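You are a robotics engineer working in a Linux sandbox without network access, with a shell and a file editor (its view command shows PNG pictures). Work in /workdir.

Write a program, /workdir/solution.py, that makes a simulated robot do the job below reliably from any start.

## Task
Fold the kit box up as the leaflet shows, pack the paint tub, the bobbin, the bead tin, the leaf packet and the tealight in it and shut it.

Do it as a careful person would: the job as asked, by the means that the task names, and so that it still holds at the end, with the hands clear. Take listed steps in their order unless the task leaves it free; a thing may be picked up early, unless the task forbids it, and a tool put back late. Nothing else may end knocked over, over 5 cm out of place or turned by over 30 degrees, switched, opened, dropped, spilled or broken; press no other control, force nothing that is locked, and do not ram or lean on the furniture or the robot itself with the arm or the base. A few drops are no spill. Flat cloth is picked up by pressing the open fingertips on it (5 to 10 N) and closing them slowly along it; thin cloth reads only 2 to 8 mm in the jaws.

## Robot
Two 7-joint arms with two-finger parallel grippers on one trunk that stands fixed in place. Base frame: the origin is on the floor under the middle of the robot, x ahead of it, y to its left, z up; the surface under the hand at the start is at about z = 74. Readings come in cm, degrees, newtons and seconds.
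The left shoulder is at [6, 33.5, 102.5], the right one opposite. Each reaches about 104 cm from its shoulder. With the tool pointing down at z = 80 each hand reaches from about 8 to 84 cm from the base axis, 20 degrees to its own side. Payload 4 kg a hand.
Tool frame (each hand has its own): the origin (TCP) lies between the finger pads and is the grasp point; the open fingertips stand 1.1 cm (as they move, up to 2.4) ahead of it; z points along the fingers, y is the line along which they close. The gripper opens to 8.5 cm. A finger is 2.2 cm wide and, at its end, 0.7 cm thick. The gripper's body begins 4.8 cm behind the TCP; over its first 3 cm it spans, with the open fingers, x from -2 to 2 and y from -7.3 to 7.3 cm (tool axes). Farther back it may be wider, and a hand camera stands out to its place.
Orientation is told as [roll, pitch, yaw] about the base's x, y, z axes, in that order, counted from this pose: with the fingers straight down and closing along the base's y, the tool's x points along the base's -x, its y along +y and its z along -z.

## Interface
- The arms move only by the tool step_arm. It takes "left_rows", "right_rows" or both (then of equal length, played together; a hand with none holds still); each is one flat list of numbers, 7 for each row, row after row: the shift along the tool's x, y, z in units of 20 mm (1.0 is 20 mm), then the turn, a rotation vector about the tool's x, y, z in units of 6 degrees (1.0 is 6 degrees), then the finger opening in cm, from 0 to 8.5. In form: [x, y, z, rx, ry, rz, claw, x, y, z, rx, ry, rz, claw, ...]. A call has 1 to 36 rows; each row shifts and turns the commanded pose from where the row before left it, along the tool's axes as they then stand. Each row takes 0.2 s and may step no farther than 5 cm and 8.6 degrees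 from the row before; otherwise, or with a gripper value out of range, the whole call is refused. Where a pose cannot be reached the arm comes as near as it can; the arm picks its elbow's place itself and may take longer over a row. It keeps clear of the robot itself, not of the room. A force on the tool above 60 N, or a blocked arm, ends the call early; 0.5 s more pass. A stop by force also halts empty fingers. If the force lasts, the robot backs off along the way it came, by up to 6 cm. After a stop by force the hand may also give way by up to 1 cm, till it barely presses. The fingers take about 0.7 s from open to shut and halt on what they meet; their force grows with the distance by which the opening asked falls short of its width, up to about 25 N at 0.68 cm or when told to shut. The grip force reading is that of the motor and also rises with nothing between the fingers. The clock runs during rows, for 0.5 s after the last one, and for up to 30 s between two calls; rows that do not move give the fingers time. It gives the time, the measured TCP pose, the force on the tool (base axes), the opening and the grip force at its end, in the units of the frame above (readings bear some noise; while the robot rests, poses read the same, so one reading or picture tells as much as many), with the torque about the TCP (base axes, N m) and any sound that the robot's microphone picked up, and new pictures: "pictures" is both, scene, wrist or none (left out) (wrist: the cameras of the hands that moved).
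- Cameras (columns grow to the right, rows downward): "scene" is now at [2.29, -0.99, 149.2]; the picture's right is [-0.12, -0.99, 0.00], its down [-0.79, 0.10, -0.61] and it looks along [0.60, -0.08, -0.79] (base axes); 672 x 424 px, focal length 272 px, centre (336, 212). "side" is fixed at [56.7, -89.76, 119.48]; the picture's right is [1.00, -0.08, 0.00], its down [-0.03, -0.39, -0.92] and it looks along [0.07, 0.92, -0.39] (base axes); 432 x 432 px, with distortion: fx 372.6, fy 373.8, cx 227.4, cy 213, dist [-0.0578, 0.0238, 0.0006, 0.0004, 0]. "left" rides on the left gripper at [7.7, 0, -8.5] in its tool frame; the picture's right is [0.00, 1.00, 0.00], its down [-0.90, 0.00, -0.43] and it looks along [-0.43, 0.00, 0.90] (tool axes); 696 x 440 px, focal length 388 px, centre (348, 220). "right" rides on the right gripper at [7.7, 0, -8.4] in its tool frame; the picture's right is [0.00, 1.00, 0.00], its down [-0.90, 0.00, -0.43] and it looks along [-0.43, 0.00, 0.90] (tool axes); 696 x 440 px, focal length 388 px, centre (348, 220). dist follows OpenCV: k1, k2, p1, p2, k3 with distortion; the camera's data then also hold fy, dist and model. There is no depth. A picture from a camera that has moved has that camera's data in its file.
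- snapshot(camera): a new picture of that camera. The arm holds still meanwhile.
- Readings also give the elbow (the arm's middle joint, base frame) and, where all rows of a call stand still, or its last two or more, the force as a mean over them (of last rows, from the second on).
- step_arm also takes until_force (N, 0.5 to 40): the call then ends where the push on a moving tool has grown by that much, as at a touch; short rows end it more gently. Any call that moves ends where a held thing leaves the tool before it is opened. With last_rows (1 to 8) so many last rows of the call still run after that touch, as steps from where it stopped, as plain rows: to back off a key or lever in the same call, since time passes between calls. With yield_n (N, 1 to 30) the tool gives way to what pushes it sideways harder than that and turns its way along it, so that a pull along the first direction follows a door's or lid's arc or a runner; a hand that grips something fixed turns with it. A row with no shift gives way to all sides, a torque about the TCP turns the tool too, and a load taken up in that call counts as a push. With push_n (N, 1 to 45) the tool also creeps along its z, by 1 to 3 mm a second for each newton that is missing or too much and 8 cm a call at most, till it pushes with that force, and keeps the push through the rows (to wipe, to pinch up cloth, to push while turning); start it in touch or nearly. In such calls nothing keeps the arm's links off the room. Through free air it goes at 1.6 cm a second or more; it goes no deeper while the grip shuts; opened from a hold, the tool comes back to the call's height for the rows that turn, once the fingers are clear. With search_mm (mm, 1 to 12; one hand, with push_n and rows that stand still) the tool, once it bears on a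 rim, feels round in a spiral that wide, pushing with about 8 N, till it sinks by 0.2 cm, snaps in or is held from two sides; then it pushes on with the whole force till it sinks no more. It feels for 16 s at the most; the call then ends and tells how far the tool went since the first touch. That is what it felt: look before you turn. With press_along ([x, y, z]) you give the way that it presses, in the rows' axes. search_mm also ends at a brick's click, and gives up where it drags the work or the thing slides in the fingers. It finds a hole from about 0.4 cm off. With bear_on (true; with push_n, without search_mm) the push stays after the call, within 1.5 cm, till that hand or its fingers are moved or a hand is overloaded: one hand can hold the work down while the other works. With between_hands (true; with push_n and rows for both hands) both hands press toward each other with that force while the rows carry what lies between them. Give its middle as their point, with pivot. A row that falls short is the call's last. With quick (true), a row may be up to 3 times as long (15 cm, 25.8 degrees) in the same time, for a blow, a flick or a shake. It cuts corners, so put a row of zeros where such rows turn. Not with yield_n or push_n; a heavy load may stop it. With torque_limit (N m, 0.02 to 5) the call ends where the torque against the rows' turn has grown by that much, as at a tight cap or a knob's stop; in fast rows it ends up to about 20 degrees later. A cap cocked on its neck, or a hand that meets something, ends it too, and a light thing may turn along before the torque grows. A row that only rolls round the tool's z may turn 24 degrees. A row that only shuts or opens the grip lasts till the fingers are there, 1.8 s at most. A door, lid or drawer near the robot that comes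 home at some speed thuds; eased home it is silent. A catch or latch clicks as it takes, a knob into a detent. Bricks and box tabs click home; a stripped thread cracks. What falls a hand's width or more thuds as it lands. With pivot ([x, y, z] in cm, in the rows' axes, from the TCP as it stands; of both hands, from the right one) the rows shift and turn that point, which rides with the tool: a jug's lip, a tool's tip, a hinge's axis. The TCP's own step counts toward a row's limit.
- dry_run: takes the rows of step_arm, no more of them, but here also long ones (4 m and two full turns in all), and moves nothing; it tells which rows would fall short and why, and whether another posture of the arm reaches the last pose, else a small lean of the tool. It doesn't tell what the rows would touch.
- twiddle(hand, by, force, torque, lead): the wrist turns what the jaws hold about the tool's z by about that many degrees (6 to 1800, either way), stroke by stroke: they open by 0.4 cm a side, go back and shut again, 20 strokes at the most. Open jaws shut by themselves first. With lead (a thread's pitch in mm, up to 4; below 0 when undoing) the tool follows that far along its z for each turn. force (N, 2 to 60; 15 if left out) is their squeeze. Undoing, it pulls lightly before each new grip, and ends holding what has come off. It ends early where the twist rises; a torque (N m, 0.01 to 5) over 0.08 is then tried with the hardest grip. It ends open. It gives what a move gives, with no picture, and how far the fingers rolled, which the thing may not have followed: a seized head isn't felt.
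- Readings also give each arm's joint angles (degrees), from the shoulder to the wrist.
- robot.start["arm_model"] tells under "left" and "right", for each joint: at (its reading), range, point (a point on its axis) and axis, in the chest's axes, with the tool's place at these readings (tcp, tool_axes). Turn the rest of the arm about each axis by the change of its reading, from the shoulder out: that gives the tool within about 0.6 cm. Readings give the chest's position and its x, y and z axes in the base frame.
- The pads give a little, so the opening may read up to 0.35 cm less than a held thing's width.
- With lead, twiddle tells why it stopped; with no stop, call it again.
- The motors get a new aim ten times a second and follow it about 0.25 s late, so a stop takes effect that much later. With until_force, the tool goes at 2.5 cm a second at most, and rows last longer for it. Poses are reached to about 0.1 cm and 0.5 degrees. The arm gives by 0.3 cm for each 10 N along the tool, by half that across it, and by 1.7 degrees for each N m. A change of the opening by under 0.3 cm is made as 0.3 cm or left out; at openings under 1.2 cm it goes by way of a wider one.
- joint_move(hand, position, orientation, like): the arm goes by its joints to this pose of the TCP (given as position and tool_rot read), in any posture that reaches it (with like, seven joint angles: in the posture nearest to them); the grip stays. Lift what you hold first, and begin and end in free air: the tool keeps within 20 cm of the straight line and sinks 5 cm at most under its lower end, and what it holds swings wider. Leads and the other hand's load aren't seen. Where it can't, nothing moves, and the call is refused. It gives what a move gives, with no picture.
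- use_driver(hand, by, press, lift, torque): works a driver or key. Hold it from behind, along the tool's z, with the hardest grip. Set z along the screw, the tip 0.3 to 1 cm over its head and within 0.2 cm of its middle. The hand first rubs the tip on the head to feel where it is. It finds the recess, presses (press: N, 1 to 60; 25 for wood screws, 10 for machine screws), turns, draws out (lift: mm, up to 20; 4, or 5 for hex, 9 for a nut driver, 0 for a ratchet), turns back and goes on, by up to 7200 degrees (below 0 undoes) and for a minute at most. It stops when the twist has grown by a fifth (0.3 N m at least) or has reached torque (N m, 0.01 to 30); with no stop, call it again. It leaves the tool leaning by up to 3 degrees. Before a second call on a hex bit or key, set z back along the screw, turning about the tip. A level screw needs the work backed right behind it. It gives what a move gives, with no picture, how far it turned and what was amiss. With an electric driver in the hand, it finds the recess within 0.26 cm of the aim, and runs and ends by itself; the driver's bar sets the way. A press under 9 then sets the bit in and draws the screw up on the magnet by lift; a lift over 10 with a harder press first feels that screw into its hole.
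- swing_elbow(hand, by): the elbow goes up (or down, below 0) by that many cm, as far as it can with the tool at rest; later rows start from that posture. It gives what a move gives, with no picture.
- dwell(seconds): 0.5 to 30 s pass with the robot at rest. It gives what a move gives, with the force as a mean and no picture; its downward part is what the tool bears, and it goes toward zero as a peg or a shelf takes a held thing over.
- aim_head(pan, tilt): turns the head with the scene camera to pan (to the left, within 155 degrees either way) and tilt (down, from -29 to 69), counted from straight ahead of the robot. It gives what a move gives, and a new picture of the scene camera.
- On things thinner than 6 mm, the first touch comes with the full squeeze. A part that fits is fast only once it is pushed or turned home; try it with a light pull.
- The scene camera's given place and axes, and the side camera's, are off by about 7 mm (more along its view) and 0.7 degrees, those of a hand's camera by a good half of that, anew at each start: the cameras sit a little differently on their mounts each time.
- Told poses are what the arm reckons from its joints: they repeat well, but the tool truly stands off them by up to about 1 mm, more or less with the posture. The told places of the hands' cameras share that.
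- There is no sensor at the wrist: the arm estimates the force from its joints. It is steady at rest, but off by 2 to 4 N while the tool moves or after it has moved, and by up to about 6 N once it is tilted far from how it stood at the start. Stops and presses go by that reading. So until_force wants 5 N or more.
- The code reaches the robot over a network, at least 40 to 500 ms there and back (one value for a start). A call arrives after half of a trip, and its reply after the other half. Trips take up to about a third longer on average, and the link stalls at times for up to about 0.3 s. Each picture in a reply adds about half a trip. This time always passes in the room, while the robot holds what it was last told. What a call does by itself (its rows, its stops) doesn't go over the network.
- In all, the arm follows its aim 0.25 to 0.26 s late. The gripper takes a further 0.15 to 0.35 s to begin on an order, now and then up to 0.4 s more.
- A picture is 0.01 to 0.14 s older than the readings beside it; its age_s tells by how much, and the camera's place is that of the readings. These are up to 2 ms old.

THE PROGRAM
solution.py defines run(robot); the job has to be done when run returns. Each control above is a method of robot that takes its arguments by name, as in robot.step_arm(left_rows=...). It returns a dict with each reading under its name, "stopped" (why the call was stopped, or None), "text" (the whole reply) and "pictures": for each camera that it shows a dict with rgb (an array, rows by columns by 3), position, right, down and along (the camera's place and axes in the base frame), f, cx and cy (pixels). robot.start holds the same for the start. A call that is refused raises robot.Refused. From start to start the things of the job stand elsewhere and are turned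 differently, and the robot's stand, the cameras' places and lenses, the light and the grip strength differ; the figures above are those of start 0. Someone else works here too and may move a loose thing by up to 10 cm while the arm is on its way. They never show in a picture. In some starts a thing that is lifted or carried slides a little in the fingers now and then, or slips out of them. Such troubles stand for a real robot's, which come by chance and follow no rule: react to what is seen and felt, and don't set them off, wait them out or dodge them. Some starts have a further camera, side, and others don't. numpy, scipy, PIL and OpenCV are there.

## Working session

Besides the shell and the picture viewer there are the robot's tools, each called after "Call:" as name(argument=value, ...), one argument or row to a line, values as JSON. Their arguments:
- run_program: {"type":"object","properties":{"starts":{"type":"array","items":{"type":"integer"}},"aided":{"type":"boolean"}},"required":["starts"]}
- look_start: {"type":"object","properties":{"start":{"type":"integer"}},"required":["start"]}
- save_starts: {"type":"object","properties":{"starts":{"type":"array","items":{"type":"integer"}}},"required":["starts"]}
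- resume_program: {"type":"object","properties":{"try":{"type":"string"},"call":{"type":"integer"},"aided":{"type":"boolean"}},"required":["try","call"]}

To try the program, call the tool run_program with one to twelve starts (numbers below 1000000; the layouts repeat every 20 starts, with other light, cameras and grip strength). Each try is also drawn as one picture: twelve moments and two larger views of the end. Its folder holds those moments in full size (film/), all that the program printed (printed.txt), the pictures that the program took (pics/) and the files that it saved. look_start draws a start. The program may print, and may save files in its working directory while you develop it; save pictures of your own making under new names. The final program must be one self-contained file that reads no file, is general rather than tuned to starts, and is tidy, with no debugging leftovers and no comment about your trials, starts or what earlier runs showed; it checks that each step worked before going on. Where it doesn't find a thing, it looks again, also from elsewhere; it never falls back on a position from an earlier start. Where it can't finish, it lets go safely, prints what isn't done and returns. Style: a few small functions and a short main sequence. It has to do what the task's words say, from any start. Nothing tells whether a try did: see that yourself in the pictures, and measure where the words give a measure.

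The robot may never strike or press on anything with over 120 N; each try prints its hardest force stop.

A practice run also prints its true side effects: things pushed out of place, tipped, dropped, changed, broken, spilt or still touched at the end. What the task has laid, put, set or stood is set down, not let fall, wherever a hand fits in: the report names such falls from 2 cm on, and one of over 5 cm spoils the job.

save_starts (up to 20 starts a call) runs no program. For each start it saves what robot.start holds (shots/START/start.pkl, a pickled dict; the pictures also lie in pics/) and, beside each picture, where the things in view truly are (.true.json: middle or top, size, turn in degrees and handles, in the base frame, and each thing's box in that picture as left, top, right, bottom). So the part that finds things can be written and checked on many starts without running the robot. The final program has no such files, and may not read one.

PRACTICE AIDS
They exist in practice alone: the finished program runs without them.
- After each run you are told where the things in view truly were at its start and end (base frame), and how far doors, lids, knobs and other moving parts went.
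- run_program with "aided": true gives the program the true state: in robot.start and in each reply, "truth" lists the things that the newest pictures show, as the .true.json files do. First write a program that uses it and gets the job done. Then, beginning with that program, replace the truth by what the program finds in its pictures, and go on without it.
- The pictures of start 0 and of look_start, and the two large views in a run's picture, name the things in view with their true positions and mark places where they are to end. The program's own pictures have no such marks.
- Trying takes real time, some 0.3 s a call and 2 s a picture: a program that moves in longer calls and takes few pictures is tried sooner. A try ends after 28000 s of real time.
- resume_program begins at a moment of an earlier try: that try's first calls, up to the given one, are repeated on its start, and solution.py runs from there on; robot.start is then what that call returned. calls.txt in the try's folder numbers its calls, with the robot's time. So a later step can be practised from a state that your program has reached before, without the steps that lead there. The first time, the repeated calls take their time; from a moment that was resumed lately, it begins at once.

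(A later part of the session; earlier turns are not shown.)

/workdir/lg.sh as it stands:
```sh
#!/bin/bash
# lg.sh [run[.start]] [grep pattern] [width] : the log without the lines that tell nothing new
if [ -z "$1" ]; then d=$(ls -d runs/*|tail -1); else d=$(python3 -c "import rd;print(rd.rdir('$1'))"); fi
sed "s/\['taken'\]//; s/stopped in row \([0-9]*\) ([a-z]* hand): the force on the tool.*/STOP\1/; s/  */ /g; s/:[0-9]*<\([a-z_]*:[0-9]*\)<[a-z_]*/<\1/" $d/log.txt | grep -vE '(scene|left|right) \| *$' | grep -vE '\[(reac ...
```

```bash
cd /workdir && ./lg.sh "" 'FOUND|TRUTH|TROUBLE|====|touch<|STOP|stopped|PREP' 330 | head -90
```

```text
==== prepare (after call 318) 
FOUND paint tub 0.20,-0.88,6.31,0.25 (None, 3.6, 3.0) true -1.23,6.16,1.80 0 -94.0
#324 765s [touch<pick:921] L(-1.10,6.26,1.01) F(-0,2,3) g5.85 | 
FOUND tealight 0.02,-4.52,25.75,0.90 (None, 3.8, 3.0) true -4.52,25.76,2.40 0 -94.0
FOUND bead tin 0.02,3.28,30.86,0.90 (None, 4.6, 2.2) true 3.29,30.75,2.00 0 -94.0
FOUND leaf packet 0.04,-3.84,36.24,0.90 (267, 3.6, 2.0) true -3.91,36.26,1.90 0 -94.0
FOUND paint tub 0.04,10.73,33.05,0.90 (None, 3.6, 3.0) true 10.89,32.95,2.40 0 -95.0
TRUTH [('paint tub', [11.1, 34.0, 2.7], 88, -25.0), ('bobbin', [4.9, 12.0, 2.0], 90, -90.0), ('bead tin', [3.0, 31.9, 3.2], 87, -49.0), ('leaf packet', [-4.3, 36.3, 2.7], 90, -93.0), ('tealight', [-4.7, 27.0, 2.8], 91, -31.0)]
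==== pack_goods (after call 377) LS=89 RS=89 LBE=89 RBE=88 WT=81 IW=98 LW=89 RW=90 FW=90 BW=35 LID=-1 FL=57 LFE=90
FOUND paint tub 0.16,10.83,33.70,0.90 (162, 3.0, 3.6) true 11.09,33.95,2.70 88 -25.0
FOUND bobbin 0.24,4.90,11.92,0.00 (84, 2.4, 4.0) true 4.88,11.95,2.00 90 -90.0
FOUND bead tin 0.10,2.95,31.78,0.90 (144, 2.2, 4.6) true 2.99,31.85,3.20 87 -49.0
FOUND leaf packet 0.13,-4.27,36.10,0.90 (87, 2.0, 3.6) true -4.31,36.26,2.70 90 -93.0
FOUND tealight 0.11,-4.74,26.88,0.90 (144, 3.0, 3.8) true -4.71,26.96,2.80 91 -31.0
#389 924s [touch<pick:921] L(11.31,33.84,1.62) F(0,1,2) g5.85 | 
FOUND paint tub 0.17,11.44,35.78,0.90 (348, 3.0, 3.6) true 11.09,33.95,2.70 88 -25.0
#397 936s [touch<pick:921] L(11.44,33.87,1.62) F(-0,2,1) g5.85 | 
FOUND paint tub 0.18,11.46,35.77,0.90 (345, 3.0, 3.6) true 10.99,33.95,2.70 88 -27.0
#405 948s [touch<pick:921] L(11.34,33.93,1.59) F(0,2,2) g5.85 | 
FOUND paint tub 0.18,11.45,35.79,0.90 (345, 3.0, 3.6) true 10.99,33.95,2.70 88 -27.0
#413 964s [touch<pick:921] L(10.91,34.96,1.65) F(1,0,2) g5.85 | 
FOUND paint tub 0.19,11.08,36.73,0.90 (357, 3.0, 3.6) true 11.09,34.75,2.70 88 -12.0
#421 980s [touch<pick:921] L(4.87,11.80,1.22) F(0,2,2) g4.64 | 
#426 994s [touch<carry:933] L(3.37,-2.75,1.67) e(0.1,-0.1,0.5) F(-2,2,2) g2.42 f18.2 | STOP13
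FOUND bobbin 0.15,3.16,-2.63,0.25 (0, 2.4, 4.0) true 3.17,-2.65,2.30 90 0.0
#433 1008s [touch<pick:921] L(2.99,31.73,1.73) F(1,2,1) g4.41 | 
#438 1019s [touch<carry:933] L(2.94,3.76,0.90) F(-2,3,2) g2.18 f17.3 | 
FOUND bead tin 0.18,2.66,3.57,0.25 (183, 2.2, 4.6) true 2.77,3.65,2.60 87 -17.0
#445 1032s [touch<pick:921] L(-4.27,36.38,1.87) F(-0,2,1) g4.21 | 
#450 1045s [touch<carry:933] L(-1.92,-0.08,1.05) e(-0.0,-0.1,0.3) F(-1,3,3) g1.99 f2.5 | 
FOUND leaf packet 0.23,-2.22,-0.07,0.25 (177, 2.0, 3.6) true -2.13,-0.04,2.10 90 -180.0
#457 1057s [touch<pick:921] L(-5.33,26.09,2.03) F(-1,3,1) g5.15 | 
#462 1070s [touch<carry:933] L(-0.68,-6.16,1.21) F(-1,2,1) g3.04 f3.9 | 
FOUND tealight 0.13,-1.76,-6.08,0.25 (270, 3.0, 3.8) true -0.63,-6.04,2.20 91 -86.0
FOUND paint tub 0.25,10.74,32.13,0.90 (174, 3.0, 3.6) true 11.09,34.75,2.70 88 -12.0
FOUND bobbin 0.19,3.20,-2.60,0.25 (0, 2.4, 4.0) true 3.27,-2.45,2.30 90 -1.0
FOUND bead tin 0.12,2.77,3.47,0.25 (180, 2.2, 4.6) true 2.77,3.65,2.60 87 -17.0
FOUND leaf packet 0.16,-2.13,-0.14,0.25 (0, 2.0, 3.6) true -2.13,-0.04,2.10 90 -180.0
FOUND tealight 0.12,-1.71,-6.07,0.25 (270, 3.0, 3.8) true -0.63,-6.04,2.20 91 -86.0
#481 1101s [touch<pick:921] L(11.14,32.18,4.40) e(-0.0,-0.1,2.7) F(-1,1,2) g5.23 f0.5 | STOP5
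FOUND paint tub 0.14,10.96,36.75,0.90 (3, 3.0, 3.6) true 11.09,34.75,2.70 88 -12.0
#487 1115s [touch<pick:921] L(10.61,35.60,1.64) F(-0,2,1) g5.85 | 
FOUND paint tub 0.19,11.11,37.31,0.90 (357, 3.0, 3.6) true 11.09,35.45,2.70 88 -12.0
#495 1131s [touch<pick:921] L(11.43,35.44,1.64) F(-2,2,2) g5.85 | 
FOUND paint tub 0.18,11.02,37.32,0.90 (3, 3.0, 3.6) true 11.09,35.45,2.70 88 -12.0
#503 1147s [touch<pick:921] L(10.65,36.24,1.64) F(-1,2,1) g5.85 | 
FOUND paint tub 0.19,11.11,37.98,0.90 (357, 3.0, 3.6) true 11.09,36.15,2.70 88 -12.0
FOUND paint tub 0.22,10.44,38.19,0.90 (9, 3.0, 3.6) true 11.09,36.15,2.70 88 -12.0
FOUND bobbin 0.19,3.20,-2.61,0.25 (0, 2.4, 4.0) true 3.27,-2.45,2.30 90 -1.0
FOUND bead tin 0.13,2.77,3.48,0.25 (180, 2.2, 4.6) true 2.77,3.65,2.60 87 -17.0
FOUND leaf packet 0.16,-2.15,-0.14,0.25 (0, 2.0, 3.6) true -2.13,-0.04,2.10 90 -180.0
FOUND tealight 0.11,-0.60,-6.07,0.25 (90, 3.0, 3.8) true -0.63,-6.04,2.20 91 -86.0
#523 1178s [touch<pick:921] L(10.71,36.87,1.54) F(0,2,2) g5.85 | 
FOUND paint tub 0.19,10.54,38.65,0.90 (12, 3.0, 3.6) true 10.99,36.75,2.70 88 3.0
#531 1190s [touch<pick:921] L(10.40,37.53,1.70) F(-1,2,0) g5.85 | 
FOUND paint tub 0.19,10.82,37.16,0.90 (192, 3.0, 3.6) true 10.89,37.45,2.70 88 2.0
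#539 1206s [touch<pick:921] L(11.17,37.52,1.64) F(0,3,3) g5.85 | 
FOUND paint tub 0.18,10.41,39.29,0.90 (15, 3.0, 3.6) true 10.89,37.45,2.70 88 2.0
#547 1222s [touch<pick:921] L(10.25,38.27,1.70) F(-0,3,1) g5.85 | 
FOUND paint tub 0.18,10.19,39.99,0.90 (12, 3.0, 3.6) true 10.69,38.15,2.70 88 3.0
TROUBLE the paint tub could not be packed
==== trouble (after call 555) LS=89 RS=89 LBE=89 RBE=88 WT=81 IW=98 LW=89 RW=90 FW=90 BW=35 LID=-1 FL=57 LFE=90 RFE=90
runs/082_start26 555 1235.6 s step_arm 15:33:54
```

```bash
cd /workdir && wc -l sol.py && cat sol.py | sed -n 1,420p
```

```text
1046 sol.py
"""Fold the kit box as its leaflet shows, pack the five goods in it and shut it.

Lengths are in cm and angles in degrees. Poses are given in the box's frame: the origin lies on the table under
the middle of the box's floor, x points to the lid, y to the left and z up.
"""
import re
from collections import namedtuple
from contextlib import contextmanager
from functools import partial
from itertools import product

import cv2
import numpy as np
from scipy.optimize import least_squares
from scipy.spatial.transform import Rotation

# The robot
DOWN = np.diag([-1.0, 1.0, -1.0])
LEFT_SHOULDER = np.array([6.0, 33.5, 102.5])
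POSTURE = [-55.0, 40.0, -90.0, 90.0, 40.0, 88.0, 145.0]     # elbow out, and the wrist free to turn a long way
WRIST_REACH = (27.0, 72.0)
FINGER = 1.1                # half of a finger's width
CAMERA_DOUBT = {"scene": [0.7, 0.7, 1.2, 0.7, 0.7, 0.7], "left": [0.4] * 6, "right": [0.4] * 6}

# The box
CARD = 0.25
BOARD = 0.9                 # thickness of the board under the goods
WALL = 5.1                  # height of the finished walls
FLOOR_X, FLOOR_Y = 7.15, 9.65
EAR_X = 6.85
LID_WORK_X = 41.0           # with the box this near, the far end of its lid is in reach
TRAY_TILT = 40.0            # how far the tray stays tipped once its back crease is bent
PACKING_X = 45.5            # with the box this near, a finger gets behind the open lid
CARRY_Z = WALL + 1.3        # how high the goods are carried

# Rims of the card's left half, each from front to back, and their height
RIMS = {
    "front": ([[(-17.4, 0.0), (-17.4, 3.2)], [(-17.2, 8.9), (-12.8, 9.3)]], CARD),
    "side": ([[(-12.55, 10.2), (-12.55, 13.3), (-10.7, 14.3), (-7.0, 14.3)], [(-6.7, 14.5), (6.7, 14.5)],
              [(7.0, 14.3), (10.7, 14.3), (12.55, 13.3), (12.55, 10.6)]], CARD),
    "wing": ([[(13.6, 10.7), (15.2, 12.05), (17.15, 13.2), (23.2, 13.2), (24.6, 9.5)]], CARD),
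    "flap": ([[(25.5, 8.6), (29.4, 7.5), (29.4, 0.0)]], CARD),
    "tray foot": ([[(-6.88, 0.0), (-6.88, 9.0)]], 0.0),
    "tray top": ([[(-5.5, 9.53), (5.5, 9.53)]], 4.97),
}

# A telling colour: its range of hues (none for white), its least saturation (or whiteness), from where to where
# up the good's side it reaches, and how far the good may be rolled over for it to show
Paint = namedtuple("Paint", "hues purity band rolls", defaults=[(0, 90, 180)])
# size: across the grip and along it; place: x, y and the hand's yaw in the box
Good = namedtuple("Good", "name size height frail place paints")
GOODS = [
    Good("paint tub", (3.6, 3.6), 3.0, False, (-1.3, 6.2, 90), (Paint((195, 220), 130, (2.2, 3.0)),)),
    Good("bobbin", (4.0, 4.0), 2.4, False, (3.3, -2.7, 180),
         (Paint(None, 180, (2.3, 2.4), (0,)), Paint((312, 346), 90, (0.3, 2.1), (90,)))),
    Good("bead tin", (4.6, 4.6), 2.2, False, (3.0, 3.7, 180), (Paint((41, 65), 150, (1.5, 2.2)),)),
    Good("leaf packet", (3.6, 5.6), 2.0, True, (-1.9, 0.0, 180), (Paint((105, 165), 80, (0.0, 2.0)),)),
    Good("tealight", (3.8, 3.8), 3.0, True, (-0.7, -6.1, 90), (Paint((348, 372), 130, (0.0, 1.9)),)),
]
# Where and how a good may rest; a round one on its end has no yaw
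Spot = namedtuple("Spot", "doubt x y z yaw width height")


class Trouble(Exception):
    """A step did not work."""


# ---------------------------------------------------------------- geometry

def unit(angle):
    return np.array([np.cos(np.radians(angle)), np.sin(np.radians(angle))])


def turn(x=0.0, y=0.0, z=0.0):
    return Rotation.from_rotvec([x, y, z], degrees=True).as_matrix()


def tool_axes(yaw, lean_x=0.0, lean_y=0.0):
    """Fingers down and turned by yaw, then the hand's body leant towards +x and +y."""
    return turn(-lean_y, lean_x) @ turn(z=yaw) @ DOWN


def tool_angles(axes, near_yaw):
    """The inverse of tool_axes."""
    up = -axes[:, 2]
    slope = max(np.hypot(*up[:2]), 1e-9)
    lean = np.degrees(np.arctan2(slope, up[2])) * up[:2] / slope
    rest = tool_axes(0, *lean).T @ axes
    yaw = np.degrees(np.arctan2(rest[0, 1], rest[0, 0]))
    return near_yaw + (yaw - near_yaw + 180) % 360 - 180, *lean


def tip_length(gap):
    """How far the fingertips stand ahead of the TCP."""
    return np.sqrt(5.749 ** 2 - (gap / 2 - 0.55) ** 2) - 3.3


def pose(x, y, z, yaw, lean_x=0.0, lean_y=0.0, gap=0.0, touch=(0.0, 0.0)):
    """The pose that puts the fingertips' point `touch` (tool x and y) at x, y, z."""
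    tip = np.array([x, y, z]) - tool_axes(yaw, lean_x, lean_y)[:, :2] @ touch
    return np.array([*tip, yaw, lean_x, lean_y, gap])


def shifted(goal, x=0.0, y=0.0, z=0.0):
    return goal + [x, y, z, 0, 0, 0, 0]


def about_back_crease(points, tilt):
    crease = np.array([FLOOR_X, 0, CARD / 2])
    return crease + (points - crease) @ turn(y=tilt).T


class Box:
    """Where the box lies in the base frame."""

    def __init__(self, x, y, yaw, table):
        self.x, self.y, self.yaw, self.table = x, y, yaw, table
        self.origin, self.axes = np.array([x, y, table]), turn(z=yaw)

    def world(self, points):
        return self.origin + np.asarray(points) @ self.axes.T

    def local(self, points):
        return (np.asarray(points) - self.origin) @ self.axes


# ---------------------------------------------------------------- hands

class Hand:
    """One arm. It keeps the commanded pose, since rows count from there."""

    def __init__(self, cell, name, side):
        self.cell, self.name, self.side = cell, name, side
        self.yaw, self.gap = 0.0, min(float(self.read("grip_width")), 8.5)
        self.sync()

    def read(self, what):
        return np.array(self.cell.reading[f"{self.name}_{what}"])

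    def force(self):
        return self.read("contact_force") @ self.cell.box.axes

    def sync(self):
        self.tcp = self.read("position")
        self.axes = Rotation.from_euler("xyz", self.read("tool_rot"), degrees=True).as_matrix() @ DOWN

    def aim(self, gap=None):
        """The commanded pose."""
        box, gap = self.cell.box, self.gap if gap is None else gap
        tip = box.local(self.tcp + self.axes[:, 2] * tip_length(gap))
        return np.array([*tip, *tool_angles(box.axes.T @ self.axes, self.yaw), gap])

    def lag(self):
        """How far the hand stays behind its aim."""
        return (self.tcp - self.read("position")) @ self.cell.box.axes

    def row(self, goal):
        axes = self.cell.box.axes @ tool_axes(*goal[3:6])
        tcp = self.cell.box.world(goal[:3]) - axes[:, 2] * tip_length(goal[6])
        shift = (tcp - self.tcp) @ self.axes / 2
        twist = Rotation.from_matrix(self.axes.T @ axes).as_rotvec(degrees=True) / 6
        self.tcp, self.axes, self.yaw, self.gap = tcp, axes, goal[3], goal[6]
        return [float(value) for value in (*shift, *twist, goal[6])]

    def move(self, *goals, step=3.0, twist=7.5, **options):
        """Go through the poses. Returns False where until_force ended the move."""
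        path, rows = [], []
        for goal in goals:
            start = self.aim(goal[6])
            way = goal - start
            count = max(np.linalg.norm(way[:3]) / step, (abs(way[3]) + np.hypot(*way[4:6])) / twist, 0.5)
            for between in np.linspace(start, goal, int(np.ceil(count - 1e-6)) + 1)[1:]:
                path.append(between)
                rows.append(self.row(between))
        for first in range(0, len(rows), 36):
            reply = self.cell.call("step_arm", **{self.name + "_rows": sum(rows[first:first + 36], [])}, **options)
            stop = reply["stopped"] or ""
            if stop or "out of reach" in reply["text"]:
                self.yaw = path[first][3] + (path[min(first + 35, len(path) - 1)][3] - path[first][3]) / 2
                self.cell.left.sync()
                self.cell.right.sync()
                if "left the tool" in stop:
                    done = first + int(re.search(r"row (\d+)", stop).group(1))
                    return self.move(*path[done - 1:], **options)
                if "changed by" in stop:
                    return False
                raise Trouble(f"the {self.name} hand could not move on: {stop or 'out of reach'}")
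        if np.linalg.norm(self.force()) < 3.5:
            self.tcp = self.read("position")
        return True

    def touch(self, goal, force=5, step=0.2):
        """Go towards a pose till something is met, and tell whether it was."""
        return not self.move(goal, step=step, until_force=force)

    def grip(self, gap):
        self.move(self.aim(gap))

    def reach(self, goal, height):
        """Go to a pose by way of the given height."""
        start = self.aim()
        self.move(shifted(start, z=max(height - start[2], 0)), shifted(goal, z=max(height - goal[2], 0)), goal)

    def press(self, goal, force):
        """Bear down on a point till release."""
        inward = LEFT_SHOULDER[:2] * [1, self.side] - self.tcp[:2]
        ease = 0.011 * force * inward / np.linalg.norm(inward) @ self.cell.box.axes[:2, :2]
        rows = [shifted(goal, *(share * ease)) for share in (0, 0, 0, 0, 0.5, 1, 1)]
        self.move(*rows, push_n=force, bear_on=True, press_along=list(-self.axes[2]))
        self.sync()

    def release(self):
        self.move(shifted(self.aim(), z=6))
        self.sync()

    def park(self, x=0.0, yaw=None, height=12.0):
        self.reach(pose(x, 19 * self.side, height, self.yaw if yaw is None else yaw, 0, 10 * self.side), height)


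# ---------------------------------------------------------------- eyes

def rim_marks(rims, tilt):
    """Points along the rims, as (name, side) pairs name them, and the way out of the card at each."""
    points, normals = [], []
    for name, side in rims:
        lines, z = RIMS[name]
        for line in map(np.array, lines):
            for a, b in zip(line, line[1:]):
                length = np.linalg.norm(b - a)
                for x, y in np.linspace(a, b, int(length / 0.5) + 2)[1:-1]:
                    points.append((x, y * side, z))
                    normals.append(((a[1] - b[1]) / length, (b[0] - a[0]) / length * side, 0))
    return about_back_crease(np.array(points), tilt), np.array(normals)


def both(*names):
    return {(name, side) for name in names for side in (1, -1)}


class View:
    """A picture and the place of its camera, set right by the camera's mounting error."""

    def __init__(self, name, picture, error):
        self.name, self.picture = name, picture
        self.rgb = np.ascontiguousarray(picture["rgb"], np.uint8)
        red, _, blue = np.moveaxis(self.rgb.astype(np.float32), 2, 0)
        self.teal = np.clip(0.5 + 2.5 * (blue - red - 4) / (blue + red + 20), 0, 1)
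        self.centre = np.array([picture["cx"], picture["cy"]]) - 0.5
        self.correct(error)

    def correct(self, error):
        axes = np.column_stack([self.picture[key] for key in ("right", "down", "along")])
        self.position, self.axes = self.picture["position"] + axes @ error[:3], axes @ turn(*error[3:])

    def project(self, points):
        ahead = (points - self.position) @ self.axes
        return self.centre + self.picture["f"] * ahead[..., :2] / np.maximum(ahead[..., 2:], 1e-3)

    def on_plane(self, pixels, z):
        rays = np.insert((pixels - self.centre) / self.picture["f"], 2, 1, axis=-1) @ self.axes.T
        return self.position + rays * ((z - self.position[2]) / rays[..., 2])[..., None]

    def sample(self, image, points, outside=np.nan):
        """The image's values at a two-dimensional array of points."""
        pixels = np.clip(self.project(points), -1e4, 1e4).astype(np.float32)
        return cv2.remap(image, pixels, None, cv2.INTER_LINEAR, borderValue=outside)

    def find_rims(self, box, points, normals, span):
        """Pixels where the card ends within span of the marks, and which marks they belong to."""
        steps = np.linspace(-span - 0.6, span + 0.6, int((span + 0.6) * 40) + 1)
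        teal = self.sample(self.teal, box.world(points[:, None] + steps[:, None] * normals[:, None]))
        ends = (teal[:, :-1] >= 0.5) & (teal[:, 1:] < 0.5) & (abs(steps[:-1]) <= span)
        best = np.where(ends, abs(steps[:-1]), np.inf).argmin(1)
        before, after = (teal[np.arange(len(best)), np.clip(best + k, 0, len(steps) - 1)] for k in (0, 1))
        clear = np.array([row[max(k - 12, 0):k + 1].max() - row[k:k + 12].min() for row, k in zip(teal, best)])
        good = ends.any(1) & (clear > 0.7)
        offset = steps[best[good]] + 0.05 * (before[good] - 0.5) / (before[good] - after[good])
        return self.project(box.world(points[good] + offset[:, None] * normals[good])), good


class Cell:
    """The robot, and what it knows of the box and of its cameras."""

    def __init__(self, robot):
        self.robot, self.reading = robot, robot.start
        self.box = Box(0.0, 0.0, 0.0, 74.0)
        self.rims, self.tilt = both("front", "side", "wing", "flap"), 0.0
        self.errors = {name: np.zeros(6) for name in CAMERA_DOUBT}
        self.clicks = 0
        self.left, self.right = Hand(self, "left", 1), Hand(self, "right", -1)

    def call(self, control, **arguments):
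        self.reading = getattr(self.robot, control)(**arguments)
        self.clicks += "".join(re.findall(r"heard:.*", self.reading["text"])).count("click")
        return self.reading

    def look(self, *cameras):
        return [View(name, self.robot.snapshot(camera=name)["pictures"][name], self.errors[name])
                for name in cameras]

    def likely_places(self, views, middle):
        """The few best rough places for the box within 12 cm of a point."""
        points, normals = rim_marks(self.rims, self.tilt)
        shifts = np.mgrid[-12:13, -12:13, 0:1].reshape(3, -1).T[:, None]
        scored, places = [], []
        for yaw in range(-32, 33, 4):
            box = Box(*middle[:2], yaw, self.box.table)
            inner, outer = box.world(points - normals) + shifts, box.world(points + normals) + shifts
            score = sum(np.nansum(v.sample(v.teal, inner) - v.sample(v.teal, outer), axis=1) for v in views)
            scored += [(score[k], *(box.origin + shifts[k, 0])[:2], yaw) for k in score.argsort()[-40:]]
        for _, x, y, yaw in sorted(scored, reverse=True):
            if all(np.hypot(x - place.x, y - place.y) + abs(yaw - place.yaw) / 6 > 3 for place in places):
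                places.append(Box(x, y, yaw, self.box.table))
        return places[:5]

    def fit(self, views, box, spans, calibrate=False):
        """Fit a box, and on request the cameras too, to the rims seen. Also tells how many marks pin it down."""
        points, normals = rim_marks(self.rims, self.tilt)
        names = list(CAMERA_DOUBT) if calibrate else []

        def misfit(values):
            guess = Box(*values[:3], box.table)
            self.errors.update(zip(names, values[3:].reshape(-1, 6)))
            gaps = []
            for view, (pixels, good) in zip(views, found):
                view.correct(self.errors[view.name])
                seen = guess.local(view.on_plane(pixels, box.table + points[good, 2]))
                gaps.append(((seen - points[good]) * normals[good]).sum(1))
            doubts = [0.1 * self.errors[name] / CAMERA_DOUBT[name] for name in names]
            return np.concatenate([*gaps, *doubts, 0.05 * (values[:3] - start[:3])])

        for span in spans:
            found = [view.find_rims(box, points, normals, span) for view in views]
            start = np.concatenate([[box.x, box.y, box.yaw], *(self.errors[name] for name in names)])
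            values = least_squares(misfit, start, loss="cauchy", f_scale=span / 5).x
            box = Box(*values[:3], box.table)
        ways = np.concatenate([normals[good] for _, good in found])
        return box, (ways[abs(misfit(values)[:len(ways)]) < 0.2, :2] ** 2).sum(0).min()

    def track(self):
        """Look where the box is now, and tell whether it was seen."""
        views = self.look("scene", "left", "right")
        best, pins = self.fit(views, self.box, (1.0, 0.4))
        for place in self.likely_places(views, self.box.origin):
            other, other_pins = self.fit(views, place, (1.5, 0.8, 0.4))
            if other_pins > pins + 5:
                best, pins = other, other_pins
        if pins >= 10:
            self.box = best
        return pins >= 10

    def locate(self):
        """Track the box; where it is not seen, look again with both hands elsewhere."""
        for x in (None, 16, 0, -10):
            for hand in (self.left, self.right) if x is not None else ():
                hand.park(x, 270 * hand.side, 18)
            if self.track():
                return
        raise Trouble("the box is not to be seen")

    def edge_angle(self, hand, edge, low, high):
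        """The angle at which a hand's camera shows a panel's brown cut edge; low, where it shows none.

        edge(angle, inset) gives a line of points on the panel, that far in from its edge.
        """
        angles = np.arange(low, high)
        lines = [np.array([edge(angle, inset) for angle in angles]) for inset in (0.8, 0)]
        for _ in range(2):
            view, = self.look(hand.name)
            face, cut = (view.sample(view.teal, self.box.world(points)) for points in lines)
            contrast = np.nan_to_num(face - cut).mean(1)
            if contrast.max() > 0.35:
                return angles[contrast.argmax()]
            self.track()
        return low


def find_blank(cell):
    """Find the flat box with the head camera."""
    for pan in (0, -40, 40):
        cell.call("aim_head", pan=pan, tilt=57)
        view, = cell.look("scene")
        count, _, stats, centres = cv2.connectedComponentsWithStats((view.teal > 0.9).astype(np.uint8))
        for label in np.argsort(-stats[1:, cv2.CC_STAT_AREA])[:2] + 1:
            middle = view.on_plane(centres[label], cell.box.table) - (4, 0, 0)
            box, pins = cell.fit([view], cell.likely_places([view], middle)[0], (2.0, 1.0))
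            if pins > 15:
                return box
    raise Trouble("the flat box is not to be seen")


def survey(cell):
    """Find the box, feel the table's height, and learn from views all round how the cameras sit."""
    for hand in (cell.left, cell.right):
        cell.call("joint_move", hand=hand.name, position=[45, 38 * hand.side, 100], orientation=[0, 0, 0],
                  like=POSTURE)
        hand.sync()
        hand.grip(0)
    cell.box = find_blank(cell)
    cell.call("aim_head", pan=float(np.degrees(np.arctan2(cell.box.y + 5, cell.box.x))), tilt=58)
    views = cell.look("scene")
    cell.right.reach(pose(0, -2, 2.5, 0), 16)
    if not cell.right.touch(pose(0, -2, -2, 0)):
        raise Trouble("no table was felt under the box")
    cell.box = Box(cell.box.x, cell.box.y, cell.box.yaw, cell.box.table + cell.right.aim()[2] - CARD)
    for hand in (cell.right, cell.left):
        for yaw, x, z in ((0, -2, 10), (90, 0, 18), (180, 0, 10), (270, 4, 18)):
            hand.reach(pose(x, 6 * hand.side, z, yaw * hand.side, -5, 17 * hand.side), 10)
            views += cell.look(hand.name)
        hand.park()
    cell.box, _ = cell.fit(views, cell.box, (2.5, 1.2, 0.6, 0.4), calibrate=True)


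# ---------------------------------------------------------------- folding

@contextmanager
def held_down(cell, hand, goal, force):
    """Hold the box to the table with one finger."""
    for _ in range(3):
        cell.locate()
```

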